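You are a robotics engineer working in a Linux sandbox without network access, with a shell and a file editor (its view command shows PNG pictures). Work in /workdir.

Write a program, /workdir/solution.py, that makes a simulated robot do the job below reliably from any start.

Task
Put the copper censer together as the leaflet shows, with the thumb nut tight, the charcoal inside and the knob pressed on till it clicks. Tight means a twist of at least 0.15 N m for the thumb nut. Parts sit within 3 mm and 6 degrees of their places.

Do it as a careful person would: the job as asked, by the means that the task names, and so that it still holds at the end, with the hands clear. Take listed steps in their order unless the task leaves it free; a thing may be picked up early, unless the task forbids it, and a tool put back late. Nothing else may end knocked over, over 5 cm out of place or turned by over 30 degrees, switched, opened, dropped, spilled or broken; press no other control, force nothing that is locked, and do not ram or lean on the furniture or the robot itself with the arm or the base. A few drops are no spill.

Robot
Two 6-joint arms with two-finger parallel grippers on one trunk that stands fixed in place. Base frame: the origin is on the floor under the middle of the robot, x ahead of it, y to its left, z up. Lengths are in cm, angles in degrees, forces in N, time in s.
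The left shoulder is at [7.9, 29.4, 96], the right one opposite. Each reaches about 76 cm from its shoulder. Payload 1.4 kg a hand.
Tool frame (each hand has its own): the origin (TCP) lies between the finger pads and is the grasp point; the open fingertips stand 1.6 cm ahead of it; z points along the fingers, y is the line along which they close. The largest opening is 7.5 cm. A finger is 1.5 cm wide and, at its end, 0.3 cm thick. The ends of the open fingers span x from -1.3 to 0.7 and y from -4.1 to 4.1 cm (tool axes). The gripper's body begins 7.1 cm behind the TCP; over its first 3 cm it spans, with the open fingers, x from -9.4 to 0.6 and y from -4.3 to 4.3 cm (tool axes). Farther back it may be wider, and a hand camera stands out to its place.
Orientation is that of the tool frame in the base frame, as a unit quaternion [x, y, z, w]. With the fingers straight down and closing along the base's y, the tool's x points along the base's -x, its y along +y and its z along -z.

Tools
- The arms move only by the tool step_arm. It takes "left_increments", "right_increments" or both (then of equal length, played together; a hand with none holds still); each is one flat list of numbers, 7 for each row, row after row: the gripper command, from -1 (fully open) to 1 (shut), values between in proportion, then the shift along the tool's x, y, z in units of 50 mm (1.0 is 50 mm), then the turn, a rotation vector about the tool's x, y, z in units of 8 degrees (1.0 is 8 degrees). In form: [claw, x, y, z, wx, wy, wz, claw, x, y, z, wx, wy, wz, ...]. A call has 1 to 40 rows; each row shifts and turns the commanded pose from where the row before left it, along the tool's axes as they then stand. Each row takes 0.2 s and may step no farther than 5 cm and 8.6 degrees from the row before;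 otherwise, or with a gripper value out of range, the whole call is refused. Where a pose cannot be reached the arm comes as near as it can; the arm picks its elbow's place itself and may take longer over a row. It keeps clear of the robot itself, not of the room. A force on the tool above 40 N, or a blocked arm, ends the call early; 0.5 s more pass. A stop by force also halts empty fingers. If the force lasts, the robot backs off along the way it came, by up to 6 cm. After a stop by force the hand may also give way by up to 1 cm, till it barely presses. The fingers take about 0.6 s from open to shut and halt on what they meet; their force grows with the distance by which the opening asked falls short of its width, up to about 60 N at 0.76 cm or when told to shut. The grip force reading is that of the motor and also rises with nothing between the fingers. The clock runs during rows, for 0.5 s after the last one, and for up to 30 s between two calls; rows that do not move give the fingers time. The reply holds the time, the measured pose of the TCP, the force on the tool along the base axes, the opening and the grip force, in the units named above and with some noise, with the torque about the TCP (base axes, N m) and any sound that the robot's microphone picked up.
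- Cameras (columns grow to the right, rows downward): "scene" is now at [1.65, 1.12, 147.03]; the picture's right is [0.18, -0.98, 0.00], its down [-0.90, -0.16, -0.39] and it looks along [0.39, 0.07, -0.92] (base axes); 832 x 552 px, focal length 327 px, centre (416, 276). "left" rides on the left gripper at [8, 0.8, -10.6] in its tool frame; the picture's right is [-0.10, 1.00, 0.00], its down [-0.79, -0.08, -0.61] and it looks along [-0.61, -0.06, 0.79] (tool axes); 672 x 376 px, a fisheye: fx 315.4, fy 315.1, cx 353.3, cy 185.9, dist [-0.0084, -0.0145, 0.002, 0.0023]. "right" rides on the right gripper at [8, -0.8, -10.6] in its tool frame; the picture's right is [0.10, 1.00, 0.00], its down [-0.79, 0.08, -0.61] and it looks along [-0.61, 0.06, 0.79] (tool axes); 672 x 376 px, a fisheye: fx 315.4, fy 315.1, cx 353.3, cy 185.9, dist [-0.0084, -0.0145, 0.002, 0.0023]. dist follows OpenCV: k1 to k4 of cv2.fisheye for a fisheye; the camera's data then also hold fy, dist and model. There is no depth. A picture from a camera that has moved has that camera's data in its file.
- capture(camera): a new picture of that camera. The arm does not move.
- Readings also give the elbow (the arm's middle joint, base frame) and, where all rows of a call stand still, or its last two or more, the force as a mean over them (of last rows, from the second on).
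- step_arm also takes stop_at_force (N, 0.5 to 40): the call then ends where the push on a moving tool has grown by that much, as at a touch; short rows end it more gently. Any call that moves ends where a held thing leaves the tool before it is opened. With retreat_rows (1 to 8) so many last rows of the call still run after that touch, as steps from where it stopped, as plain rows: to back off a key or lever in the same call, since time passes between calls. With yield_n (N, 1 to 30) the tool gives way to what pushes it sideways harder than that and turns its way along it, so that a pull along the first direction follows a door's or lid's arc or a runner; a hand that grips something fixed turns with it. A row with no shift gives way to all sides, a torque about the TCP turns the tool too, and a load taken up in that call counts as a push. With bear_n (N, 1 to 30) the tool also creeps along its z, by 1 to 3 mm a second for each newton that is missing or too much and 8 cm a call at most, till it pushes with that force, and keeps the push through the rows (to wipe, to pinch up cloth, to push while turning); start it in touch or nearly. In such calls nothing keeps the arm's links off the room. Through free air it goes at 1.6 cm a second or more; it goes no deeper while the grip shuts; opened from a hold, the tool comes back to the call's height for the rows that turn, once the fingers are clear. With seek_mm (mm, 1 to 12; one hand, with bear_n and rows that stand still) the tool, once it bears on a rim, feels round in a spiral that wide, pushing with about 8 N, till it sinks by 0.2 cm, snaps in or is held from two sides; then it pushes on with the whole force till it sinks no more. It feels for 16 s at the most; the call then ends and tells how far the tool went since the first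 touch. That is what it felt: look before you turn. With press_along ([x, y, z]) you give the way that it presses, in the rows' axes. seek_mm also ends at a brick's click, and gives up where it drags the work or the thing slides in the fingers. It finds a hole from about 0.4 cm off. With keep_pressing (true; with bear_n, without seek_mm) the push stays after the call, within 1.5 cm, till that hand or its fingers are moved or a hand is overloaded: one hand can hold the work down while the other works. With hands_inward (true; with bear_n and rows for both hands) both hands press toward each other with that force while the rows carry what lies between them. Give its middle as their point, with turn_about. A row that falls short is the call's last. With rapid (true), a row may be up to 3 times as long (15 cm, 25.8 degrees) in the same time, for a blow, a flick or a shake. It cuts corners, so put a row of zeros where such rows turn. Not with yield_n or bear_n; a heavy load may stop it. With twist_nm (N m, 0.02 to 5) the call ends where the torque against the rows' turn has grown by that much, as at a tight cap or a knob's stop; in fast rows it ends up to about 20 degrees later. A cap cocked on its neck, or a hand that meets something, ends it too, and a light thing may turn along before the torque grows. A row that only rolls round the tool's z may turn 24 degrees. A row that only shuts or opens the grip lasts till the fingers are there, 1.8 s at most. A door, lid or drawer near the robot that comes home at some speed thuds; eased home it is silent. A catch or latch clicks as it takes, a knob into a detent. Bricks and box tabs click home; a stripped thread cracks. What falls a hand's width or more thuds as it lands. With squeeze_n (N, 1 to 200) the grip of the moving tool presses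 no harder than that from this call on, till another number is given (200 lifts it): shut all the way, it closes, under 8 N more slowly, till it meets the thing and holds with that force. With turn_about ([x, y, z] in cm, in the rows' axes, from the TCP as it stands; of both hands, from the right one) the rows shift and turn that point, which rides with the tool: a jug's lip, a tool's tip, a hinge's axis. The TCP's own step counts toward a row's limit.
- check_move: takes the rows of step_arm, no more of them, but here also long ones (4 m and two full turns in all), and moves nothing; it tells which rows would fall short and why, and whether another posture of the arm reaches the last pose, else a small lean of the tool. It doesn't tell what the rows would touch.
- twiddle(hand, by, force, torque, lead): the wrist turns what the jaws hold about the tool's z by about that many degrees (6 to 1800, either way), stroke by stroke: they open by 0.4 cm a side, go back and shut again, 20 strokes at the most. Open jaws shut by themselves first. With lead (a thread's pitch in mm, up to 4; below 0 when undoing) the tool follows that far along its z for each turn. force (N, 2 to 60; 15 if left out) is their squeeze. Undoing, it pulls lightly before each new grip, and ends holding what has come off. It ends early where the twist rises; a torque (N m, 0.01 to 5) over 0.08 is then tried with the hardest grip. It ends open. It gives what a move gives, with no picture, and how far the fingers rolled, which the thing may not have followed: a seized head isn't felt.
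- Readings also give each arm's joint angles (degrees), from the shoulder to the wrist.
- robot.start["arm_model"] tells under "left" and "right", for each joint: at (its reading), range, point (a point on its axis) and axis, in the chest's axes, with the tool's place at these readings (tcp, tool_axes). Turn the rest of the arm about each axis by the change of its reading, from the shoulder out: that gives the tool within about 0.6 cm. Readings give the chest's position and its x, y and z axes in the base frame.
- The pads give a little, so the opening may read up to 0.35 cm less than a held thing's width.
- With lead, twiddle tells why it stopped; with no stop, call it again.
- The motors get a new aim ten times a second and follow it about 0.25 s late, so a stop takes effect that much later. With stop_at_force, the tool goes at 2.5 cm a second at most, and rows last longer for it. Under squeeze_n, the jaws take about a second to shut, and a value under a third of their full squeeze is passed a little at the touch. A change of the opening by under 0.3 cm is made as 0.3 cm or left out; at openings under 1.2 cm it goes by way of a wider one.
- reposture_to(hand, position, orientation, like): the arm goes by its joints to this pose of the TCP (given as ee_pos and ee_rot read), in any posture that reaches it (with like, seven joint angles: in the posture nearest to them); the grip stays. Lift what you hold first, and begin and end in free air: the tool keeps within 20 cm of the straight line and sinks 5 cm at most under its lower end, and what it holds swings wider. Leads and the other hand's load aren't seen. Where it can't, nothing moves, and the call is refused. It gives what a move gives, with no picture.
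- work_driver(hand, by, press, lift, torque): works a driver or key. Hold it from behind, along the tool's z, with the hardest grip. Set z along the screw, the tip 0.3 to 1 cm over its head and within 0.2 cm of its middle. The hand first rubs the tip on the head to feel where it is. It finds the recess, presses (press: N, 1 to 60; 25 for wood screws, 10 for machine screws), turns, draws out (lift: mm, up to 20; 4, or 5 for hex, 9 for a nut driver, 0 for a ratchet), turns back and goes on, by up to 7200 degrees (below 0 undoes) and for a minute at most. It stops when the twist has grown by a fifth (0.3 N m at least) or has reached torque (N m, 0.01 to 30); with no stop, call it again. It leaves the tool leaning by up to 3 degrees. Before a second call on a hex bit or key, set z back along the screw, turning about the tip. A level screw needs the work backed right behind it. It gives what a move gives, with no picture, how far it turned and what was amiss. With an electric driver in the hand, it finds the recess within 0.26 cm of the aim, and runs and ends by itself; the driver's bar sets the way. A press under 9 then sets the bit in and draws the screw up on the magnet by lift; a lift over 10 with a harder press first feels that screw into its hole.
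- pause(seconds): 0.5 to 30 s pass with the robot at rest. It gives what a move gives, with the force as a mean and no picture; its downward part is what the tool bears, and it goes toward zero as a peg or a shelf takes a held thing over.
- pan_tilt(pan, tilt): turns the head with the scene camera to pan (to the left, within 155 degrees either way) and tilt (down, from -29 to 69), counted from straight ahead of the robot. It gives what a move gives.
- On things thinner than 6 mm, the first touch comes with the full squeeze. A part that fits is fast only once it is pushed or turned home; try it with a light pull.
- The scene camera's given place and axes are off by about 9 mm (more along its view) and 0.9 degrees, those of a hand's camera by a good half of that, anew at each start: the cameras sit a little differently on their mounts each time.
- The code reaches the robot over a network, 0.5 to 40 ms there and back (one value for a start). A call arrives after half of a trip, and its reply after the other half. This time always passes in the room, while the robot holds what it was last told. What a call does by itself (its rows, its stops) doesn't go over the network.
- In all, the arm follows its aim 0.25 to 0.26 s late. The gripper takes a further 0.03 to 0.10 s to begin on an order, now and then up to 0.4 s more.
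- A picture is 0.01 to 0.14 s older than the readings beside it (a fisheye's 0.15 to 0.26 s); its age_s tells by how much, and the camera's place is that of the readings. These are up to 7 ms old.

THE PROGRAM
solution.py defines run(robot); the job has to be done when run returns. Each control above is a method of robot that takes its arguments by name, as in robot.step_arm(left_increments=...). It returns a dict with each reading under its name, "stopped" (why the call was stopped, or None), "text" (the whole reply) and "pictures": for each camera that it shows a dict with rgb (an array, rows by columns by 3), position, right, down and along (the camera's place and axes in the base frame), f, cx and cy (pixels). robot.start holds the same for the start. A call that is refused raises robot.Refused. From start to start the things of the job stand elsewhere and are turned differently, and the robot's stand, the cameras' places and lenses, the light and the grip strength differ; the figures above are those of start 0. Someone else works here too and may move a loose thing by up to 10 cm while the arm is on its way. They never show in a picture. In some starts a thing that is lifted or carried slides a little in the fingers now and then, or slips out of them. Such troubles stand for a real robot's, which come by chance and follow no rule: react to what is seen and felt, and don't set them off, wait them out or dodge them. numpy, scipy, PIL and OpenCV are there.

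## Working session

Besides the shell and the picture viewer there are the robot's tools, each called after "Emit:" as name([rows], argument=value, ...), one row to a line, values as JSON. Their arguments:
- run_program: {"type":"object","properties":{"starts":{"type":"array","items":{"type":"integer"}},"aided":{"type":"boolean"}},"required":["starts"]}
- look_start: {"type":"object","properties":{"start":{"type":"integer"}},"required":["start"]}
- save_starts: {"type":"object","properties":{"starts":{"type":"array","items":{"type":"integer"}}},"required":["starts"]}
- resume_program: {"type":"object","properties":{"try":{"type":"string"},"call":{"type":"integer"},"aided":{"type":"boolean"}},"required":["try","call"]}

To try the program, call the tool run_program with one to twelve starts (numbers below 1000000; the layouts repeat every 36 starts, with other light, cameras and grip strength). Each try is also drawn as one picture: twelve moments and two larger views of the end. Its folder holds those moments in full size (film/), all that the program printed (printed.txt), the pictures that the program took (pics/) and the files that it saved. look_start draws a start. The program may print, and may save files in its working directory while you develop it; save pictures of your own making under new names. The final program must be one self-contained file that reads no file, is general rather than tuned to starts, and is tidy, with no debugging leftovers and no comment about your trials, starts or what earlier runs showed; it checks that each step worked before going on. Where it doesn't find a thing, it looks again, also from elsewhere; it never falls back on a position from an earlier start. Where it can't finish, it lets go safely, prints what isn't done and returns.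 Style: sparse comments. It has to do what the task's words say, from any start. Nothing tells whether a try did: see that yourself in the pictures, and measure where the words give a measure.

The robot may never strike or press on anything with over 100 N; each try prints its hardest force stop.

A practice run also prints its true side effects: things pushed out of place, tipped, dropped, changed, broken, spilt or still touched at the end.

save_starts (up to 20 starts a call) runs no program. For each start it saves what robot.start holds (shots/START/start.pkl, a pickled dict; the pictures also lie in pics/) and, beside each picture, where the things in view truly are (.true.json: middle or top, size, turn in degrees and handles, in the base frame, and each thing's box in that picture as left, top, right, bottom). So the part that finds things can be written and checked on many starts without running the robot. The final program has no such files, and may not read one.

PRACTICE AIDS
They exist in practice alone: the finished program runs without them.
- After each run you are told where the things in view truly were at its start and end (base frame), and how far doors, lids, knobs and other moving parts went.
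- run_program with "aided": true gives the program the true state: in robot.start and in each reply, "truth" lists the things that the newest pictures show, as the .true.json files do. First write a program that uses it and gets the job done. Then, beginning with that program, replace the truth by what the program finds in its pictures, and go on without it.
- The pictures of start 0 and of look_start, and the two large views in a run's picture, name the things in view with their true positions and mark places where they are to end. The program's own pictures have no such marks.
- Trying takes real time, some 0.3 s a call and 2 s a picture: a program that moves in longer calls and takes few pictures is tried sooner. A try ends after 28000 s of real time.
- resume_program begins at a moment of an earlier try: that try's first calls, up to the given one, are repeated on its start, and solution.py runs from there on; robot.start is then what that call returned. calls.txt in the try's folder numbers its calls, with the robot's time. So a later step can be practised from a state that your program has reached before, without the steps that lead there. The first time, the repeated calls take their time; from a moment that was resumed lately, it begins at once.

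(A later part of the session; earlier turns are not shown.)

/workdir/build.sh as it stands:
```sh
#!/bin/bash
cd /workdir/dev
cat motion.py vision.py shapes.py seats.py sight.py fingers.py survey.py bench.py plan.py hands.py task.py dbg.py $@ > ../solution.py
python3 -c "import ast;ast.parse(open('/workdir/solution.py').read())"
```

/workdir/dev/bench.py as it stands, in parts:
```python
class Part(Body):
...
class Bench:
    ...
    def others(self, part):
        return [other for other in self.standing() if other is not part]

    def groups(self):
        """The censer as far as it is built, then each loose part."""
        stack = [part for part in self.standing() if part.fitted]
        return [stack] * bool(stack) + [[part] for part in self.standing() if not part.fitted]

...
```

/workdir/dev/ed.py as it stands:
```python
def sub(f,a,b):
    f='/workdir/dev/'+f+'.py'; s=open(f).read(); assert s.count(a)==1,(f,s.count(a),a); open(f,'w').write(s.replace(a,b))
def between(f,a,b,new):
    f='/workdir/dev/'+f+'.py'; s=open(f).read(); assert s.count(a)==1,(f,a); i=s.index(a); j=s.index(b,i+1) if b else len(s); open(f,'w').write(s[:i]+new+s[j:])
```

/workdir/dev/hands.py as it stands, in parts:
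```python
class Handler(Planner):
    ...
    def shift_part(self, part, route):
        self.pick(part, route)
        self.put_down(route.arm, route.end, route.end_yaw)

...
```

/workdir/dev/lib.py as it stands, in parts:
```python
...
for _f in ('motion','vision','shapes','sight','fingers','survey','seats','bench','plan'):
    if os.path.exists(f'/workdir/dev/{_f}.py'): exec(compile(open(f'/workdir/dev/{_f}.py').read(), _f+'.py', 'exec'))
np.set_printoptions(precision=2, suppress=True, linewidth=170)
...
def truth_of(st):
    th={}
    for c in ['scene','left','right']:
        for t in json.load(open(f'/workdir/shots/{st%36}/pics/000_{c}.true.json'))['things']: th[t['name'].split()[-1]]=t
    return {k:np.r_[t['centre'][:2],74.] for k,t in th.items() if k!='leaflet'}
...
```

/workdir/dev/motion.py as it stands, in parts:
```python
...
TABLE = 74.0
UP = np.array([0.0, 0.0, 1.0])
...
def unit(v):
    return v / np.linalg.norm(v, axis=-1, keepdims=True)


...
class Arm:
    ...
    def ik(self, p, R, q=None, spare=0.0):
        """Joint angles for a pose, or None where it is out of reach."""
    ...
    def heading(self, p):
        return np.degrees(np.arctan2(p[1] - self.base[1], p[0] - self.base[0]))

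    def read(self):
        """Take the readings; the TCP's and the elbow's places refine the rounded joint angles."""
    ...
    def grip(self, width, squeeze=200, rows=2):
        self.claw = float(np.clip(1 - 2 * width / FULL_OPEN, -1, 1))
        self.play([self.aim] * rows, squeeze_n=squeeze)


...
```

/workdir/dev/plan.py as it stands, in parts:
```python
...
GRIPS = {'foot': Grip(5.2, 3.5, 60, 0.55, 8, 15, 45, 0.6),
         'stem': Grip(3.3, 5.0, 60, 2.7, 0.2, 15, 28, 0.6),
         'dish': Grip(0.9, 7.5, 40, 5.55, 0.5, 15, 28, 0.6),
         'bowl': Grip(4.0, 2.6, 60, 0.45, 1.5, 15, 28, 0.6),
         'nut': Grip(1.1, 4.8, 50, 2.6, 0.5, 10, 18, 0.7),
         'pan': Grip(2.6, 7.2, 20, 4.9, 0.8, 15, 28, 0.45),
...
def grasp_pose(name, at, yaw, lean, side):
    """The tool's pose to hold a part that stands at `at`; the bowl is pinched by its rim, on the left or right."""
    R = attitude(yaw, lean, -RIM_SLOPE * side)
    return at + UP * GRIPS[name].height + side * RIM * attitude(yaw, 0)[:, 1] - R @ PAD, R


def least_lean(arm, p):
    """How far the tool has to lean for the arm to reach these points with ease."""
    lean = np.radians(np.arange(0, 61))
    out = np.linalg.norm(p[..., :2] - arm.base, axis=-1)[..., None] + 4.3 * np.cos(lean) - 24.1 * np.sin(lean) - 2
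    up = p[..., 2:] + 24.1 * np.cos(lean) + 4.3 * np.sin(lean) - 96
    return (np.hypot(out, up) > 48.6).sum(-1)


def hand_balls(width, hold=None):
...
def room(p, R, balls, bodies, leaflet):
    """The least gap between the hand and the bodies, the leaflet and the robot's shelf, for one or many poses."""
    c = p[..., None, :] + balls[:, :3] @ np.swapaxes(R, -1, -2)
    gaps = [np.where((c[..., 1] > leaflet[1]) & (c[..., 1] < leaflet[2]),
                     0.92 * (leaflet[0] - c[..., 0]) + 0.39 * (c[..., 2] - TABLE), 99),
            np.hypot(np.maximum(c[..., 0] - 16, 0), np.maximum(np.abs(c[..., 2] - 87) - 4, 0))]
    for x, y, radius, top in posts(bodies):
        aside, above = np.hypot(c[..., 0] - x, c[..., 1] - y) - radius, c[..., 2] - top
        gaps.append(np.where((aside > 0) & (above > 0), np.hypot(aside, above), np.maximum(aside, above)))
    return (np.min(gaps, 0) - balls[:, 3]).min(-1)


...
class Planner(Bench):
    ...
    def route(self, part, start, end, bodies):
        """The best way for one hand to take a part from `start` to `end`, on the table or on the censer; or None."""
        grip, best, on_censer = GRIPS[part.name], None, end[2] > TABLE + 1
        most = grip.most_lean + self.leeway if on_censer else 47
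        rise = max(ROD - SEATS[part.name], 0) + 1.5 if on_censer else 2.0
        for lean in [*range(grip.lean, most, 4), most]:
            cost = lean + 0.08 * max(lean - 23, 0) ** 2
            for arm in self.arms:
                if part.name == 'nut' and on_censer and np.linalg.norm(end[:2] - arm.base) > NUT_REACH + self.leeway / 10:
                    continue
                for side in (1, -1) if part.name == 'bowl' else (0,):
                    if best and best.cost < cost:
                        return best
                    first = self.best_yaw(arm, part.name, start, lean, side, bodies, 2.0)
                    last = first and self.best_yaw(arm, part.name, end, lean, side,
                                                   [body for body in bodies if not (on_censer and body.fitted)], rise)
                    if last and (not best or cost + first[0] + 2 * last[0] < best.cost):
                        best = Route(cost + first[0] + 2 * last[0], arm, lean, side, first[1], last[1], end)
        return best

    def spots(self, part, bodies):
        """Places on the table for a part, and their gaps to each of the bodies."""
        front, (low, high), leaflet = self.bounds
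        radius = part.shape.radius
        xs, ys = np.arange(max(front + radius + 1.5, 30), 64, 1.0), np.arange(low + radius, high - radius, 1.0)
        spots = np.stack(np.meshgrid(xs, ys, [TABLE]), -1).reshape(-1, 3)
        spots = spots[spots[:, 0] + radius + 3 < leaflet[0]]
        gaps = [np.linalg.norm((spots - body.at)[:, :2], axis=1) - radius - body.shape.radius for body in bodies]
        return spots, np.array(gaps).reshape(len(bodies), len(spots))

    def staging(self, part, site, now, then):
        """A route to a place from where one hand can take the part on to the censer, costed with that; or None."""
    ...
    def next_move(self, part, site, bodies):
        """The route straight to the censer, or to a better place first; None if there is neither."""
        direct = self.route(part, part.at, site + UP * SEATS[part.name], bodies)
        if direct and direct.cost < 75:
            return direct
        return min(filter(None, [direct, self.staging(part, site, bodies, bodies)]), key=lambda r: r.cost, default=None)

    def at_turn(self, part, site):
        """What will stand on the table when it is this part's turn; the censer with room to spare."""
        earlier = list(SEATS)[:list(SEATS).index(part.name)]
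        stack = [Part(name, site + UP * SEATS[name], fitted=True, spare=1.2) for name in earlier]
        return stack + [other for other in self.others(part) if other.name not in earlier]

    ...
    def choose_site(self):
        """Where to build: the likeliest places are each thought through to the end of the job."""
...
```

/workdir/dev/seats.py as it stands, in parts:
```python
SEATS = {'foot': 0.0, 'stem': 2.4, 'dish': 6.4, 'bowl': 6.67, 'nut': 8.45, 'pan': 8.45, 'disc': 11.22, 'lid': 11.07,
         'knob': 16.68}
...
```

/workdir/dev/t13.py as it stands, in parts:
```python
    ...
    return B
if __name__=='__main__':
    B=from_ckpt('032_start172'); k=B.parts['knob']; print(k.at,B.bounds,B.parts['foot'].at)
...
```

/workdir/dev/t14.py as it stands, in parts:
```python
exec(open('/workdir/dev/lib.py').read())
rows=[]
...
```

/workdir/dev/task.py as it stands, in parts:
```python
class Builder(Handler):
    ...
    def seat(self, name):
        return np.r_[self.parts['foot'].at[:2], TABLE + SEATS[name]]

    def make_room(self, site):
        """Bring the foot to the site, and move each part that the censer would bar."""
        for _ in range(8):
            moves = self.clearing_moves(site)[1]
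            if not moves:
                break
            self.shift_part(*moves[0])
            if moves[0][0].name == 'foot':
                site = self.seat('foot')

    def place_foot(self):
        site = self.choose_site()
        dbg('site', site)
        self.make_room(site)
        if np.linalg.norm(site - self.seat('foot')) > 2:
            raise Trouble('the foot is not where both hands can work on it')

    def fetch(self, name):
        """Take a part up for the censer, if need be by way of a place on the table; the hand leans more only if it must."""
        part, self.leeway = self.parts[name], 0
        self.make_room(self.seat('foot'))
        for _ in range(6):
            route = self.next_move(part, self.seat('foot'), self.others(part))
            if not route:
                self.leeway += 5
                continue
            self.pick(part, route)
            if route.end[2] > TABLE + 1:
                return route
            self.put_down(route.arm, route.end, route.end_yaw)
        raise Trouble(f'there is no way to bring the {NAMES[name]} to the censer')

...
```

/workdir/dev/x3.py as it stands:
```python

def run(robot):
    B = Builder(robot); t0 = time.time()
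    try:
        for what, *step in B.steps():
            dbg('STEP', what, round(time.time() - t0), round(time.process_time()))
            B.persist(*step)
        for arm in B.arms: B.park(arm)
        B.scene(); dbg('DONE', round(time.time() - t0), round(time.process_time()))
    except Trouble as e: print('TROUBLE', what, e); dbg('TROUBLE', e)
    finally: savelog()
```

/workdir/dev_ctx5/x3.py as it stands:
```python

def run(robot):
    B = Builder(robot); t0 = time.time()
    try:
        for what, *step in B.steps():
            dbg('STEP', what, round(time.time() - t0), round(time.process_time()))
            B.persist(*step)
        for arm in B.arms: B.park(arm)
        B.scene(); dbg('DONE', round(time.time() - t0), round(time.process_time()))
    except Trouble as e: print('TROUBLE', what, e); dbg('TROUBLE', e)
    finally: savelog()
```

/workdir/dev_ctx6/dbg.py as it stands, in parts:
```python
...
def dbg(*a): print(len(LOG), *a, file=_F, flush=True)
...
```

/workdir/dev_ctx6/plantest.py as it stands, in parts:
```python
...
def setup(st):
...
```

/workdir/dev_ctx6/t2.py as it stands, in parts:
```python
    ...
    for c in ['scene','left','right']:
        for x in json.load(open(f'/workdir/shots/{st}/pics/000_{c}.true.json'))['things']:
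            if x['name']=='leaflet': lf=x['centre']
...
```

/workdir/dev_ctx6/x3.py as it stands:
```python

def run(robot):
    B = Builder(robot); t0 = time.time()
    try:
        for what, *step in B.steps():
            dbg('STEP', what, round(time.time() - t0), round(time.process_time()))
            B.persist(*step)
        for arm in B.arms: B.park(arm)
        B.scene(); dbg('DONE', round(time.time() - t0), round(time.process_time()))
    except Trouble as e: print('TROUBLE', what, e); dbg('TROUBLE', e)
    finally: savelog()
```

```bash
cd /workdir && cat > dev/t15.py <<'E'
exec(open('/workdir/dev/plantest.py').read().split("if __name__")[0])
B,fr,lf=setup(int(sys.argv[1]))
print({n:p.at[:2].round().tolist() for n,p in B.parts.items()},B.bounds)
cm=B.clearing_moves
def spy(site):
    c,m=cm(site); print(site[:2],round(c),[(p.name,r.arm.name[0],r.lean,r.end[:2].round().tolist()) for p,r in m]); return c,m
B.clearing_moves=spy
print(B.choose_site())
E
python3 dev/t15.py 7
```

```text
{'foot': [56.0, -22.0], 'stem': [45.0, 5.0], 'dish': [47.0, 20.0], 'bowl': [62.0, 6.0], 'pan': [65.0, -4.0], 'disc': [54.0, -39.0], 'lid': [49.0, -5.0], 'nut': [48.0, 12.0], 'knob': [56.0, 16.0]} (np.float64(42.9), (np.float64(-40.34), np.float64(23.0)), (np.float64(71.9), -25, 25))
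[ 49.99 -27.75] 1606 [('foot', 'r', 15, [50.0, -28.0])]
[ 49.99 -24.75] 1471 [('foot', 'r', 15, [50.0, -25.0])]
[ 49.99 -30.75] 635 [('foot', 'r', 15, [50.0, -31.0]), ('disc', 'r', 15, [56.0, -16.0])]
[ 49.99 -21.75] 1465 [('foot', 'r', 15, [50.0, -22.0]), ('pan', 'r', 43, [47.0, -38.0])]
[ 49.99 -18.75] 1473 [('foot', 'r', 15, [50.0, -19.0]), ('pan', 'r', 43, [59.0, -30.0])]
[ 52.99 -26.75] 1501 [('foot', 'r', 15, [53.0, -27.0])]
[ 52.99 -23.75] 1470 [('foot', 'r', 15, [53.0, -24.0]), ('pan', 'r', 43, [47.0, -38.0])]
[ 52.99 -29.75] 742 [('foot', 'r', 15, [53.0, -30.0])]
[ 52.99 -20.75] 2333 [('foot', 'r', 15, [53.0, -21.0])]
[ 49.99 -33.75] 1494 [('disc', 'r', 19, [46.0, -17.0]), ('foot', 'r', 15, [50.0, -34.0])]
[ 49.99 -15.75] 2397 [('lid', 'r', 15, [49.0, -2.0]), ('foot', 'r', 15, [50.0, -16.0])]
[ 49.99 -12.75] 1438 [('lid', 'r', 27, [62.0, -34.0]), ('foot', 'r', 15, [50.0, -13.0])]
[ 52.99 -32.75] 1503 [('disc', 'r', 19, [46.0, -17.0]), ('foot', 'r', 15, [53.0, -33.0])]
[49.99 16.25] 4479 [('dish', 'l', 27, [62.0, 19.0]), ('nut', 'l', 26, [53.0, 5.0]), ('foot', 'r', 43, [50.0, 16.0])]
[ 49.99 -30.75  74.  ]
```

```bash
cd /workdir && cat > dev/t16.py <<'E'
exec(open('/workdir/dev/plantest.py').read().split("if __name__")[0])
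B,fr,lf=setup(7); site=np.array([50,-13,74.]); B.parts['lid'].at=np.array([62,-34,74.]); B.parts['foot'].at=site
for n in ('stem','dish','bowl','nut','pan','disc','lid','knob'):
    p=B.parts[n]; r=B.next_move(p,site,B.at_turn(p,site)); print(n,r and (round(r.cost),r.arm.name,r.lean,r.end))
    if not r:
      for arm in B.arms:
        for lean in (31,35,39,43,47):
          for side in ((1,-1) if n=='bowl' else (0,)):
            out=[]
            for tw in (0,12,-12,25,-25,40,-40):
                q,R=grasp_pose(n,p.at,arm.heading(p.at)+tw,lean,side); j=arm.ik(q,R)
                out.append(f"{room(q+UP*[[0],[5]],R,hand_balls(GRIPS[n].opening),B.at_turn(p,site),B.bounds[2]).min():.1f}/{0 if j is None else j[2]:.0f}")
            print(arm.name,lean,side,least_lean(arm,q+UP*2),*out)
E
python3 dev/t16.py
```

```text
stem (15, 'right', 15, array([ 50. , -13. ,  76.4]))
dish (55, 'left', 15, array([47.2 ,  1.46, 74.  ]))
bowl (99, 'left', 35, array([49.24,  1.5 , 74.  ]))
nut (45, 'left', 10, array([45.77,  2.03, 74.  ]))
pan (146, 'right', 43, array([ 47.88, -28.86,  74.  ]))
disc (31, 'right', 19, array([ 50.  , -13.  ,  85.22]))
lid (23, 'right', 23, array([ 50.  , -13.  ,  85.07]))
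knob (53, 'left', 14, array([45.63,  4.89, 74.  ]))
```

```bash
cd /workdir && python3 - <<'E'
exec(open('/workdir/dev/ed.py').read())
sub('plan',"    def at_turn(self",'''    def unblocking_move(self, part, site):
        """A loose part that keeps this one from the censer, with the route that takes it away; or None."""
        for other in sorted(self.others(part), key=lambda other: np.linalg.norm(other.at - part.at)):
            route = not other.fitted and self.next_move(part, site, [body for body in self.others(part) if body is not other])
            if route:
                kept_clear = [Part(part.name, np.r_[at[:2], TABLE], spare=3) for at in (part.at, route.end)]
                away = self.staging(other, site, self.others(other), self.others(other) + kept_clear)
                if away:
                    return other, away
        return None

    def at_turn(self''')
sub('plan',"- radius - body.shape.radius for body in bodies]","- radius - body.shape.radius - body.spare * (not body.fitted)\n                for body in bodies]")
sub('task',"""        for _ in range(6):
            route = self.next_move(part, self.seat('foot'), self.others(part))
            if not route:
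                self.leeway += 5
                continue
            self.pick(part, route)
            if route.end[2] > TABLE + 1:
                return route
            self.put_down(route.arm, route.end, route.end_yaw)
""","""        for _ in range(8):
            route = self.next_move(part, self.seat('foot'), self.others(part))
            if route and route.end[2] > TABLE + 1:
                self.pick(part, route)
                return route
            move = (part, route) if route else self.leeway and self.unblocking_move(part, self.seat('foot'))
            if move:
                self.shift_part(*move)
            else:
                self.leeway += 5
""")
E
cat > dev/plantest.py <<'E'
exec(open('/workdir/dev/lib.py').read())
for _f in ('hands','task'): exec(compile(open(f'/workdir/dev/{_f}.py').read(), _f+'.py', 'exec'))
import time
from multiprocessing import Pool
class FakeRobot:
    def __init__(s,st): s.start=pickle.load(open(f'/workdir/shots/{st}/start.pkl','rb'))
class Sim(Builder):
    def pick(self,p,r):
        f=lambda y,at: f"/{y-r.arm.heading(at):.0f}" if abs(y-r.arm.heading(at))>1 else ''
        self.out.append(f"{p.name}:{r.arm.name[0]}{r.lean}{f(r.yaw,p.at)}"+('' if r.end[2]>TABLE+1 else '>')+('!'*(self.leeway//5)))
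        p.at=r.end+np.r_[self.rng.normal(0,.2,2),0]*(r.end[2]<TABLE+1)*self.noisy
    def put_down(self,*a): pass
def setup(st,seed=0):
    B=Sim(FakeRobot(st)); T=truth_of(st); B.rng=rng=np.random.default_rng(seed*100+st); B.out=[]; B.noisy=k=seed>0
    g=np.r_[rng.normal(0,.7,2),0]*k
    B.parts={n:Part(n,T[n]+g+np.r_[rng.normal(0,.2,2),0]*k) for n in T}
    for a in B.arms: a.twist=np.radians(rng.normal(0,2,3))*k; a.shift=rng.normal(0,.4,3)*k
    fr=min(p.at[0]-p.shape.radius for p in B.parts.values()); lf=None
    for c in ['scene','left','right']:
        for x in json.load(open(f'/workdir/shots/{st}/pics/000_{c}.true.json'))['things']:
            if x['name']=='leaflet': lf=x['centre']
    leaf=(lf[0]-10.6,lf[1]-24,lf[1]+24) if lf else (max(max(p.at[0]+p.shape.radius for p in B.parts.values())+3,fr+28),-25,25)
    B.bounds=(fr-1,(min(p.at[1]-p.shape.radius for p in B.parts.values()),max(p.at[1]+p.shape.radius for p in B.parts.values())),leaf)
    return B,fr,lf
def one(job):
    st,seed=job; t=time.time(); B,fr,lf=setup(st,seed); rng=B.rng
    try:
        B.place_foot(); site=B.seat('foot'); B.out.insert(0,f"{site[:2].round()} d{min(np.linalg.norm(site[:2]-a.base) for a in B.arms):.0f}")
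        moved=rng.choice(list(SEATS)[1:]) if seed>1 else None
        for n in list(SEATS)[1:]:
            p=B.parts[n]
            if n==moved:
                for _ in range(100):
                    at=p.at+np.r_[unit(rng.normal(0,1,2))*rng.uniform(4,10),0]
                    if at[0]>fr+p.shape.radius and at[0]+p.shape.radius+2<B.bounds[2][0] and min(np.linalg.norm(at[:2]-a.base) for a in B.arms)<63 and all(np.linalg.norm((o.at-at)[:2])>o.shape.radius+p.shape.radius+1.5 for o in B.others(p)): p.at=at; B.out.append(f'(moved to {at[:2].round()})'); break
            B.fetch(n); p.fitted=True; p.at=B.seat(n)
            if n=='nut' and seed:
                d=np.r_[rng.normal(0,1,2),0]
                for q in B.groups()[0]: q.at=q.at+d
    except Trouble as e: B.out.append('FAIL '+str(e))
    return f"{st}.{seed} "+' '.join(B.out)+f' {time.time()-t:.0f}s'
if __name__=='__main__':
    seeds=[int(a) for a in sys.argv[1].split(',')]
    for r in Pool(2).imap(one,[(st,s) for s in seeds for st in [int(a) for a in sys.argv[2:]] or range(36)]): print(r,flush=True)
E
./build.sh x3.py; timeout 570 python3 dev/plantest.py 0,2 > /tmp/a.txt; wc -l /tmp/a.txt; grep -e FAIL -e '!' /tmp/a.txt | cut -c1-250
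```

```text
72 /tmp/a.txt
7.0 [ 50. -31.] d44 foot:r15> disc:r15/-25> stem:r15 dish:r43> dish:r15 nut:r30>! bowl:l35>! bowl:r27! nut:r10 pan:r43/25> pan:r15 disc:r15 lid:r15 knob:l14> knob:r10 34s
7.2 [ 50. -32.] d44 foot:r15> disc:r15/-25> (moved to [51.  5.]) stem:r27 dish:l23> dish:r15/40 nut:r30>! bowl:l35>! bowl:r27! nut:r10 pan:r43/25> pan:r15 disc:r15 lid:r15 knob:l18> knob:r14 31s
28.2 [46.  3.] d48 stem:l15 dish:l15/-12 bowl:l19 nut:l10 (moved to [56.  7.]) pan:l51/-60!!!!! disc:r19 lid:r23 knob:l34> knob:l18 29s
```

```bash
cd /workdir && python3 - <<'E'
exec(open('/workdir/dev/ed.py').read())
sub('plan',"most = grip.most_lean + self.leeway if on_censer else 47","most = grip.most_lean + self.leeway if on_censer else 47 + self.leeway // 2")
sub('plan',"""np.maximum(np.abs(c[..., 2] - 87) - 4, 0))]""","""np.maximum(np.abs(c[..., 2] - 87) - 4, 0)),
            np.where(balls[:, 2] < -3, c[..., 2] - TABLE + 1, 99)]""")
sub('plan',"the leaflet and the robot's shelf, for one","the leaflet, the robot's shelf and the table, for one")
sub('task',"                self.leeway += 5\n","                self.leeway = min(self.leeway + 5, 12)\n")
E
./build.sh x3.py; timeout 500 python3 dev/plantest.py 2,3 7 28 31 33 24 10| cut -c1-250
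```

```text
7.2 [ 50. -32.] d44 foot:r15> disc:r15/-25> (moved to [51.  5.]) stem:r27 dish:l23> dish:r15/40 bowl:r49>! bowl:r27! nut:l14> nut:r14 pan:r43/25> pan:r15 disc:r15 lid:r15 knob:l18> knob:r14 31s
28.2 [46.  3.] d48 stem:l15 dish:l15/-12 bowl:l19 nut:l10 (moved to [56.  7.]) pan:l51/-60>!! pan:l15!! disc:r19 lid:r23 knob:l34> knob:l18 22s
31.2 [50. 17.] d46 foot:l15> stem:l15 dish:l15/-60 bowl:l27 nut:l18 (moved to [ 48. -22.]) pan:r15> pan:l15 disc:r15> disc:l15 lid:r43> lid:l19 knob:l38/25> knob:l10 12s
33.2 [46. -6.] d47 lid:r15> foot:l19> stem:l35> stem:r15 dish:l23 bowl:l27 nut:l26> nut:r14 pan:r15 disc:r35/40> disc:r15 lid:r15 (moved to [53. 29.]) knob:l10> knob:r18 30s
24.2 [47.  5.] d47 foot:l15> stem:r23 dish:l15 bowl:l19 (moved to [53. -5.]) nut:r18> nut:l14 pan:r23 disc:r35> disc:l19 lid:r27 knob:l14 12s
10.2 [ 46. -15.] d43 stem:r15 dish:l15> dish:r15 bowl:l23> bowl:r27 nut:r10 (moved to [ 59. -24.]) pan:r15 disc:r15 lid:r35/-12> lid:r15 knob:r14 16s
7.3 [ 50. -12.] d47 lid:r23> foot:r15> stem:r15 dish:l15> dish:r15 (moved to [54.  6.]) bowl:l19> bowl:r19 nut:l10> nut:r14 pan:r43/-25> pan:r15 disc:r22/40 lid:r23 knob:l14> knob:r14 28s
28.3 [46. -9.] d45 foot:r15> disc:r19> stem:l27 dish:l27/-12 bowl:l28 nut:l30> nut:r10/12 lid:r15> pan:l39> pan:l27 disc:r15 (moved to [ 53. -23.]) lid:r15 knob:l30> knob:r14 22s
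31.3 [50. 22.] d45 dish:l27> foot:l15> stem:l15 dish:l27 bowl:l31> bowl:l15 nut:r10> nut:l10 (moved to [ 54. -12.]) pan:r15/25> pan:l15 disc:r15> disc:l15 lid:r43> lid:l15 knob:l42> knob:l10 12s
33.3 [45. -5.] d46 lid:r15> foot:l15> stem:l28 (moved to [50. 35.]) dish:l19/-12 bowl:l23 nut:l22> nut:r10 pan:r15 disc:r31/40> disc:r15 lid:r15 knob:l10> knob:r14 27s
24.3 [46.  7.] d47 foot:l15> stem:r27 dish:l15 bowl:l15 nut:l34/-40> nut:l10 pan:r23 disc:r35> disc:l15 lid:r27 (moved to [43. 26.]) knob:l14 10s
10.3 [ 47. -15.] d43 stem:r19 dish:l15> dish:r19 bowl:l27> bowl:r27 nut:r10 pan:r15 disc:r15 lid:r35/-12> lid:r15 (moved to [45.  1.]) knob:r10 12s
```

Emit:
run_program(starts=[156,159,165,166,168,172,179,187,190,209,211,213], aided=true)

```text
start 156: the program ran to its end; ended at 1027 s after 564 calls; force stops 0; side effects: none; picture: runs/033_start156/film.png
truly, at the start (base frame, cm): onyx censer foot middle [54.4, 3.5, 78.7], turned -171.0 degrees; turned stem middle [55.0, 19.2, 76.0], turned 9.0 degrees; brass ash dish middle [40.0, 19.6, 74.6], turned -54.0 degrees; copper bowl middle [61.3, 30.7, 76.5], turned -152.0 degrees; iron fire pan middle [37.6, -15.2, 75.6], turned 75.0 degrees; charcoal disc middle [42.7, -21.6, 74.6], turned 87.0 degrees; pierced lid middle [54.0, -15.6, 77.2], turned -175.0 degrees; thumb nut middle [35.0, -7.8, 74.7], turned -95.0 degrees; wooden knob middle [51.5, 14.1, 75.2], turned 69.0 degrees; leaflet middle [73.7, 1.0, 87.3], turned -89.0 degrees
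truly, at the end (base frame, cm): onyx censer foot middle [41.6, 6.7, 78.7], turned -71.0 degrees; turned stem middle [41.6, 6.7, 78.4], turned 89.0 degrees; copper bowl middle [41.6, 6.7, 83.2], turned -86.0 degrees; iron fire pan middle [41.6, 6.7, 84.1], turned 96.0 degrees; charcoal disc middle [41.7, 6.8, 85.8], turned 120.0 degrees; pierced lid middle [41.6, 6.7, 88.3], turned -143.0 degrees; wooden knob middle [41.6, 6.7, 91.9], turned 55.0 degrees

start 159: the program ran to its end; ended at 455 s after 237 calls; force stops 0; side effects: none; picture: runs/033_start159/film.png
truly, at the start (base frame, cm): onyx censer foot middle [50.3, 1.1, 78.7], turned -95.0 degrees; turned stem middle [56.2, 32.4, 76.0], turned 10.0 degrees; brass ash dish middle [35.2, 15.0, 74.6], turned 116.0 degrees; copper bowl middle [47.8, 23.2, 76.5], turned -175.0 degrees; iron fire pan middle [39.8, -27.8, 75.6], turned -38.0 degrees; charcoal disc middle [49.4, -14.7, 74.6], turned -8.0 degrees; pierced lid middle [64.2, -30.5, 77.2], turned -69.0 degrees; thumb nut middle [55.5, 12.9, 74.7], turned 93.0 degrees; wooden knob middle [39.5, 23.3, 75.2], turned 100.0 degrees
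truly, at the end (base frame, cm): onyx censer foot middle [39.9, -0.3, 78.7], turned -105.0 degrees; turned stem middle [39.9, -0.3, 78.4], turned -30.0 degrees; brass ash dish middle [39.6, -2.6, 79.2], turned -6.0 degrees; copper bowl middle [47.3, 14.4, 77.0], turned -149.0 degrees; iron fire pan middle [39.8, -27.8, 75.6], turned -38.0 degrees; charcoal disc middle [49.4, -14.7, 74.6], turned -8.0 degrees; pierced lid middle [64.2, -30.5, 77.2], turned -69.0 degrees; thumb nut middle [55.5, 12.9, 74.7], turned 93.0 degrees; wooden knob middle [39.3, 23.6, 75.2], turned 99.0 degrees; leaflet middle [73.2, 11.5, 87.3], turned -93.0 degrees
TROUBLE put the ash dish on the rod the ash dish is not where it was

start 165: the program ran to its end; ended at 1977 s after 998 calls; force stops 0; side effects: none; picture: runs/033_start165/film.png
truly, at the start (base frame, cm): onyx censer foot middle [48.0, -12.1, 78.7], turned -137.0 degrees; turned stem middle [42.6, 15.9, 76.0], turned 96.0 degrees; brass ash dish middle [37.9, 4.5, 74.6], turned 64.0 degrees; copper bowl middle [51.5, 4.1, 76.5], turned -97.0 degrees; iron fire pan middle [39.3, -29.8, 75.6], turned -168.0 degrees; charcoal disc middle [47.6, -44.5, 74.6], turned -174.0 degrees; pierced lid middle [56.4, -28.1, 77.2], turned -89.0 degrees; thumb nut middle [48.0, -26.7, 74.7], turned 25.0 degrees; wooden knob middle [58.4, 14.4, 75.2], turned 101.0 degrees
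truly, at the end (base frame, cm): onyx censer foot middle [39.3, -7.2, 78.7], turned -115.0 degrees; turned stem middle [39.3, -7.3, 78.4], turned 67.0 degrees; brass ash dish middle [39.3, -7.3, 81.0], turned 53.0 degrees; copper bowl middle [39.3, -7.3, 83.2], turned -113.0 degrees; iron fire pan middle [39.3, -29.8, 75.6], turned -168.0 degrees; charcoal disc middle [47.6, -44.5, 74.6], turned -174.0 degrees; pierced lid middle [56.4, -28.1, 77.2], turned -89.0 degrees; thumb nut middle [43.8, -20.9, 75.4], turned -3.0 degrees; wooden knob middle [58.4, 14.4, 75.2], turned 101.0 degrees; leaflet middle [74.0, -12.1, 87.3], turned -89.0 degrees
TROUBLE start the thumb nut the thumb nut is not where it was

start 166: the program ran to its end; ended at 994 s after 538 calls; force stops 0; side effects: none; picture: runs/033_start166/film.png
truly, at the start (base frame, cm): onyx censer foot middle [47.4, -9.1, 78.7], turned -96.0 degrees; turned stem middle [33.3, 18.6, 76.0], turned -122.0 degrees; brass ash dish middle [44.6, 17.2, 74.6], turned -146.0 degrees; copper bowl middle [33.1, -16.6, 76.5], turned -178.0 degrees; iron fire pan middle [31.9, -28.9, 75.6], turned -73.0 degrees; charcoal disc middle [47.5, -36.9, 74.6], turned 13.0 degrees; pierced lid middle [47.5, -26.1, 77.2], turned 130.0 degrees; thumb nut middle [30.4, -39.4, 74.7], turned -81.0 degrees; wooden knob middle [44.5, 1.2, 75.2], turned 176.0 degrees; leaflet middle [66.9, -6.4, 87.3], turned -89.0 degrees
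truly, at the end (base frame, cm): onyx censer foot middle [35.3, -2.7, 78.7], turned 68.0 degrees; copper bowl middle [35.3, -2.7, 83.2], turned -13.0 degrees; iron fire pan middle [35.2, -2.7, 84.1], turned -56.0 degrees; charcoal disc middle [35.4, -2.6, 85.8], turned 67.0 degrees; pierced lid middle [35.4, -2.6, 88.3], turned 168.0 degrees; wooden knob middle [35.4, -2.6, 91.9], turned -124.0 degrees

start 168: the program ran to its end; ended at 1103 s after 620 calls; force stops 1, the hardest at 40 N; side effects: none; picture: runs/033_start168/film.png
truly, at the start (base frame, cm): onyx censer foot middle [46.5, 0.6, 78.7], turned 80.0 degrees; turned stem middle [53.3, -13.6, 76.0], turned 19.0 degrees; brass ash dish middle [50.9, 25.3, 74.6], turned 166.0 degrees; copper bowl middle [57.0, 13.8, 76.5], turned -87.0 degrees; iron fire pan middle [44.1, -25.4, 75.6], turned -71.0 degrees; charcoal disc middle [67.7, -34.3, 74.6], turned 24.0 degrees; pierced lid middle [59.4, -23.0, 77.2], turned -88.0 degrees; thumb nut middle [60.3, 0.3, 74.7], turned 141.0 degrees; wooden knob middle [43.9, 19.4, 75.2], turned -133.0 degrees
truly, at the end (base frame, cm): onyx censer foot middle [43.9, -2.1, 78.7], turned -122.0 degrees; turned stem middle [43.9, -2.1, 78.4], turned -162.0 degrees; copper bowl middle [43.9, -2.2, 83.2], turned 118.0 degrees; iron fire pan middle [43.8, -2.1, 84.1], turned -41.0 degrees; charcoal disc middle [43.8, -2.2, 85.8], turned 70.0 degrees; pierced lid middle [44.0, -2.3, 88.3], turned -63.0 degrees; wooden knob middle [44.0, -2.3, 91.9], turned -129.0 degrees

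start 172: the program ran to its end; ended at 1153 s after 685 calls; force stops 0; side effects: none; picture: runs/033_start172/film.png
truly, at the start (base frame, cm): onyx censer foot middle [45.5, 3.0, 78.7], turned -117.0 degrees; turned stem middle [48.8, 30.7, 76.0], turned -23.0 degrees; brass ash dish middle [47.4, 22.5, 74.6], turned -171.0 degrees; copper bowl middle [58.8, 23.7, 76.5], turned -112.0 degrees; iron fire pan middle [62.2, 1.7, 75.6], turned 126.0 degrees; charcoal disc middle [54.8, -9.6, 74.6], turned 105.0 degrees; pierced lid middle [48.1, -20.8, 77.2], turned -179.0 degrees; thumb nut middle [48.1, 16.2, 74.7], turned -87.0 degrees; wooden knob middle [61.8, 8.7, 75.2], turned -139.0 degrees
truly, at the end (base frame, cm): onyx censer foot middle [43.0, 6.8, 78.7], turned 0.0 degrees; turned stem middle [43.0, 6.9, 78.4], turned 60.0 degrees; copper bowl middle [43.0, 6.8, 83.2], turned -24.0 degrees; charcoal disc middle [42.8, 6.7, 85.8], turned 126.0 degrees; pierced lid middle [43.1, 6.9, 88.3], turned -147.0 degrees; wooden knob middle [43.1, 6.9, 91.9], turned -137.0 degrees

start 179: the program ran to its end; ended at 892 s after 491 calls; force stops 0; side effects: none; picture: runs/033_start179/film.png
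truly, at the start (base frame, cm): onyx censer foot middle [48.9, 6.9, 78.7], turned -2.0 degrees; turned stem middle [30.4, 32.6, 76.0], turned -103.0 degrees; brass ash dish middle [34.0, 19.8, 74.6], turned 95.0 degrees; copper bowl middle [40.0, 31.3, 76.5], turned 12.0 degrees; iron fire pan middle [51.0, -21.0, 75.6], turned -107.0 degrees; charcoal disc middle [42.5, -24.6, 74.6], turned 108.0 degrees; pierced lid middle [45.2, -10.5, 77.2], turned 98.0 degrees; thumb nut middle [31.7, -12.3, 74.7], turned -36.0 degrees; wooden knob middle [42.4, 19.0, 75.2], turned 63.0 degrees; leaflet middle [66.6, 3.3, 87.3], turned -90.0 degrees
truly, at the end (base frame, cm): onyx censer foot middle [37.9, 2.5, 78.7], turned 131.0 degrees; copper bowl middle [37.9, 2.5, 83.2], turned 120.0 degrees; charcoal disc middle [37.9, 2.4, 85.8], turned 145.0 degrees; pierced lid middle [37.9, 2.6, 88.3], turned 117.0 degrees; wooden knob middle [37.9, 2.6, 91.9], turned 36.0 degrees

start 187: the program ran to its end; ended at 1218 s after 672 calls; force stops 0; side effects: none; picture: runs/033_start187/film.png
truly, at the start (base frame, cm): onyx censer foot middle [56.4, -22.4, 78.7], turned -162.0 degrees; turned stem middle [45.3, 4.9, 76.0], turned 86.0 degrees; brass ash dish middle [46.7, 20.2, 74.6], turned 101.0 degrees; copper bowl middle [62.3, 6.2, 76.5], turned -88.0 degrees; iron fire pan middle [65.1, -3.7, 75.6], turned 3.0 degrees; charcoal disc middle [54.3, -38.7, 74.6], turned 136.0 degrees; pierced lid middle [49.1, -5.2, 77.2], turned 107.0 degrees; thumb nut middle [48.5, 11.6, 74.7], turned -19.0 degrees; wooden knob middle [56.2, 16.1, 75.2], turned -5.0 degrees
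truly, at the end (base frame, cm): onyx censer foot middle [49.0, -12.9, 78.7], turned -6.0 degrees; turned stem middle [49.0, -12.9, 78.4], turned -151.0 degrees; brass ash dish middle [49.1, -13.0, 81.0], turned -156.0 degrees; copper bowl middle [49.1, -13.0, 83.2], turned 18.0 degrees; pierced lid middle [49.1, -12.9, 88.3], turned 101.0 degrees; wooden knob middle [49.1, -12.9, 91.9], turned -39.0 degrees

start 190: the program ran to its end; ended at 1108 s after 613 calls; force stops 0; side effects: none; picture: runs/033_start190/film.png
truly, at the start (base frame, cm): onyx censer foot middle [46.2, -14.4, 78.7], turned -93.0 degrees; turned stem middle [43.5, 7.4, 76.0], turned 87.0 degrees; brass ash dish middle [45.4, 20.5, 74.6], turned 41.0 degrees; copper bowl middle [60.2, 17.1, 76.5], turned 40.0 degrees; iron fire pan middle [55.3, -26.6, 75.6], turned -98.0 degrees; charcoal disc middle [52.9, -37.2, 74.6], turned -119.0 degrees; pierced lid middle [59.2, -0.2, 77.2], turned -85.0 degrees; thumb nut middle [45.0, -29.0, 74.7], turned -25.0 degrees; wooden knob middle [48.7, -0.6, 75.2], turned -148.0 degrees
truly, at the end (base frame, cm): onyx censer foot middle [47.2, -14.6, 78.7], turned 143.0 degrees; turned stem middle [47.2, -14.6, 78.4], turned -60.0 degrees; brass ash dish middle [47.2, -14.6, 81.0], turned -127.0 degrees; copper bowl middle [47.2, -14.6, 83.2], turned -123.0 degrees; pierced lid middle [47.2, -14.6, 88.3], turned -81.0 degrees; wooden knob middle [47.2, -14.6, 91.9], turned 180.0 degrees

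start 209: the program ran to its end; ended at 1102 s after 599 calls; force stops 0; side effects: none; picture: runs/033_start209/film.png
truly, at the start (base frame, cm): onyx censer foot middle [46.9, -4.2, 78.7], turned -161.0 degrees; turned stem middle [69.4, 20.5, 76.0], turned -108.0 degrees; brass ash dish middle [41.6, 23.7, 74.6], turned -125.0 degrees; copper bowl middle [56.5, 16.2, 76.5], turned 11.0 degrees; iron fire pan middle [59.0, -10.5, 75.6], turned -15.0 degrees; charcoal disc middle [51.5, -15.6, 74.6], turned -42.0 degrees; pierced lid middle [51.2, -26.2, 77.2], turned -175.0 degrees; thumb nut middle [40.0, -26.5, 74.7], turned 46.0 degrees; wooden knob middle [41.0, 11.0, 75.2], turned -64.0 degrees
truly, at the end (base frame, cm): onyx censer foot middle [42.1, -4.0, 78.7], turned 95.0 degrees; turned stem middle [42.1, -4.1, 78.4], turned 125.0 degrees; brass ash dish middle [42.1, -4.1, 81.0], turned 95.0 degrees; copper bowl middle [42.1, -4.1, 83.2], turned -123.0 degrees; iron fire pan middle [42.1, -4.0, 84.1], turned -1.0 degrees; pierced lid middle [42.1, -4.1, 88.3], turned -144.0 degrees; thumb nut middle [42.1, -4.0, 83.2], turned -109.0 degrees; wooden knob middle [42.1, -4.1, 91.9], turned -77.0 degrees

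start 211: the program ran to its end; ended at 3036 s after 1541 calls; force stops 0; side effects: censer nut is still touched; picture: runs/033_start211/film.png
truly, at the start (base frame, cm): onyx censer foot middle [50.6, 2.7, 78.7], turned -86.0 degrees; turned stem middle [54.1, 31.7, 76.0], turned 73.0 degrees; brass ash dish middle [48.8, 24.4, 74.6], turned 32.0 degrees; copper bowl middle [63.3, 17.4, 76.5], turned 111.0 degrees; iron fire pan middle [46.0, -18.1, 75.6], turned 52.0 degrees; charcoal disc middle [54.9, -18.8, 74.6], turned -138.0 degrees; pierced lid middle [66.6, -9.3, 77.2], turned -88.0 degrees; thumb nut middle [48.5, -6.8, 74.7], turned -98.0 degrees; wooden knob middle [65.5, 5.8, 75.2], turned 5.0 degrees
truly, at the end (base frame, cm): onyx censer foot middle [48.7, 12.1, 78.7], turned -84.0 degrees; turned stem middle [48.7, 12.1, 78.4], turned 50.0 degrees; brass ash dish middle [48.8, 12.1, 81.0], turned 15.0 degrees; copper bowl middle [48.8, 12.1, 83.2], turned 95.0 degrees; iron fire pan middle [46.0, -18.1, 75.6], turned 52.0 degrees; charcoal disc middle [54.9, -18.8, 74.6], turned -138.0 degrees; pierced lid middle [66.6, -9.3, 77.2], turned -88.0 degrees; thumb nut middle [47.6, 13.3, 87.3], turned 172.0 degrees; wooden knob middle [65.5, 5.8, 75.2], turned 5.0 degrees; leaflet middle [84.4, -1.2, 87.3], turned -89.0 degrees
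TROUBLE start the thumb nut the thumb nut does not go on

start 213: the program ran to its end; ended at 1069 s after 590 calls; force stops 0; side effects: none; picture: runs/033_start213/film.png
truly, at the start (base frame, cm): onyx censer foot middle [47.2, 9.0, 78.7], turned -63.0 degrees; turned stem middle [59.1, 2.0, 76.0], turned 124.0 degrees; brass ash dish middle [41.9, 29.2, 74.6], turned -97.0 degrees; copper bowl middle [60.2, 28.7, 76.5], turned -114.0 degrees; iron fire pan middle [57.6, -25.1, 75.6], turned 125.0 degrees; charcoal disc middle [60.0, -6.2, 74.6], turned -135.0 degrees; pierced lid middle [49.0, -7.7, 77.2], turned 160.0 degrees; thumb nut middle [58.7, 10.8, 74.7], turned 112.0 degrees; wooden knob middle [45.7, 22.7, 75.2], turned -170.0 degrees
truly, at the end (base frame, cm): onyx censer foot middle [45.1, 7.0, 78.7], turned 117.0 degrees; turned stem middle [45.0, 7.0, 78.4], turned -43.0 degrees; copper bowl middle [45.0, 7.0, 83.2], turned 47.0 degrees; iron fire pan middle [45.0, 7.0, 84.1], turned 162.0 degrees; charcoal disc middle [45.0, 7.0, 85.8], turned 164.0 degrees; pierced lid middle [45.1, 7.1, 88.3], turned 176.0 degrees; wooden knob middle [45.1, 7.1, 91.9], turned 169.0 degrees
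```

```bash
cd /workdir; cat > ov2.sh <<'E'
#!/bin/bash
for d in runs/$1*; do echo "== $d"; grep -e STEP -e RETRY -e TROUBLE -e DONE -e '!' $d/dbg.txt | grep -v -e snap -e 'left the tool; the commanded pose is now the measured one {}' | awk '/STEP/{s=s" "$1; next} {print}END{print "steps at" s}' | cut -c1-130; done
E
chmod +x ov2.sh; ./ov2.sh 033
```

```text
== runs/033_start156
27 RETRY the foot slipped out of the fingers
564 DONE 1034 69
steps at 0 11 65 115 152 216 246 354 385 419 520
== runs/033_start159
138 RETRY the ash dish slipped out of the fingers
139 RETRY stopped in row 1 (left hand): the held thing left the tool; the commanded pose is now the measured one
164 RETRY the ash dish is not where it was
188 RETRY the ash dish is not where it was
213 RETRY the ash dish is not where it was
237 RETRY the ash dish is not where it was
237 TROUBLE the ash dish is not where it was
steps at 0 11 43 99
== runs/033_start165
15 RETRY the foot is not where it was
221 RETRY the thumb nut slipped out of the fingers
476 RETRY the thumb nut does not go on
719 RETRY the thumb nut does not go on
967 RETRY the thumb nut does not go on
987 RETRY the thumb nut is not where it was
998 RETRY the thumb nut is not where it was
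998 TROUBLE the thumb nut is not where it was
steps at 0 12 55 102 144 205
== runs/033_start166
538 DONE 959 66
steps at 0 11 42 80 121 159 189 308 347 422 457
== runs/033_start168
434   ! step_arm stopped in row 5 (right hand): the force on the tool passed its limit at 40 N (the readings are from after the st
434 RETRY stopped in row 5 (right hand): the force on the tool passed its limit at 40 N (the readings are from after the stop); th
569 RETRY the knob is not where it was
620 DONE 1077 53
steps at 0 11 43 87 132 180 245 390 430 513 565
== runs/033_start172
185 RETRY the thumb nut is not where it was
685 DONE 1121 68
steps at 0 11 43 98 140 182 232 350 429 542 588
== runs/033_start179
491 DONE 881 43
steps at 0 11 48 84 121 157 189 315 351 385 418
== runs/033_start187
672 DONE 1166 81
steps at 0 12 83 123 189 266 360 458 525 557 601
== runs/033_start190
351 RETRY the thumb nut is not where it was
533 RETRY the knob is not where it was
613 DONE 1051 64
steps at 0 11 11 49 124 208 238 397 432 465 530
== runs/033_start209
599 DONE 1111 61
steps at 0 12 45 120 169 208 239 401 442 520 557
== runs/033_start211
16 RETRY the foot is not where it was
194 RETRY the thumb nut slipped out of the fingers
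472 RETRY the thumb nut does not go on
768 RETRY the thumb nut does not go on
1025 RETRY the thumb nut does not go on
1292 RETRY the thumb nut does not go on
1541 RETRY the thumb nut does not go on
1541 TROUBLE the thumb nut does not go on
steps at 0 12 52 92 136 178
== runs/033_start213
151 RETRY the bowl is not where it was
590 DONE 1057 87
steps at 0 11 41 111 148 200 258 357 453 511 548
```

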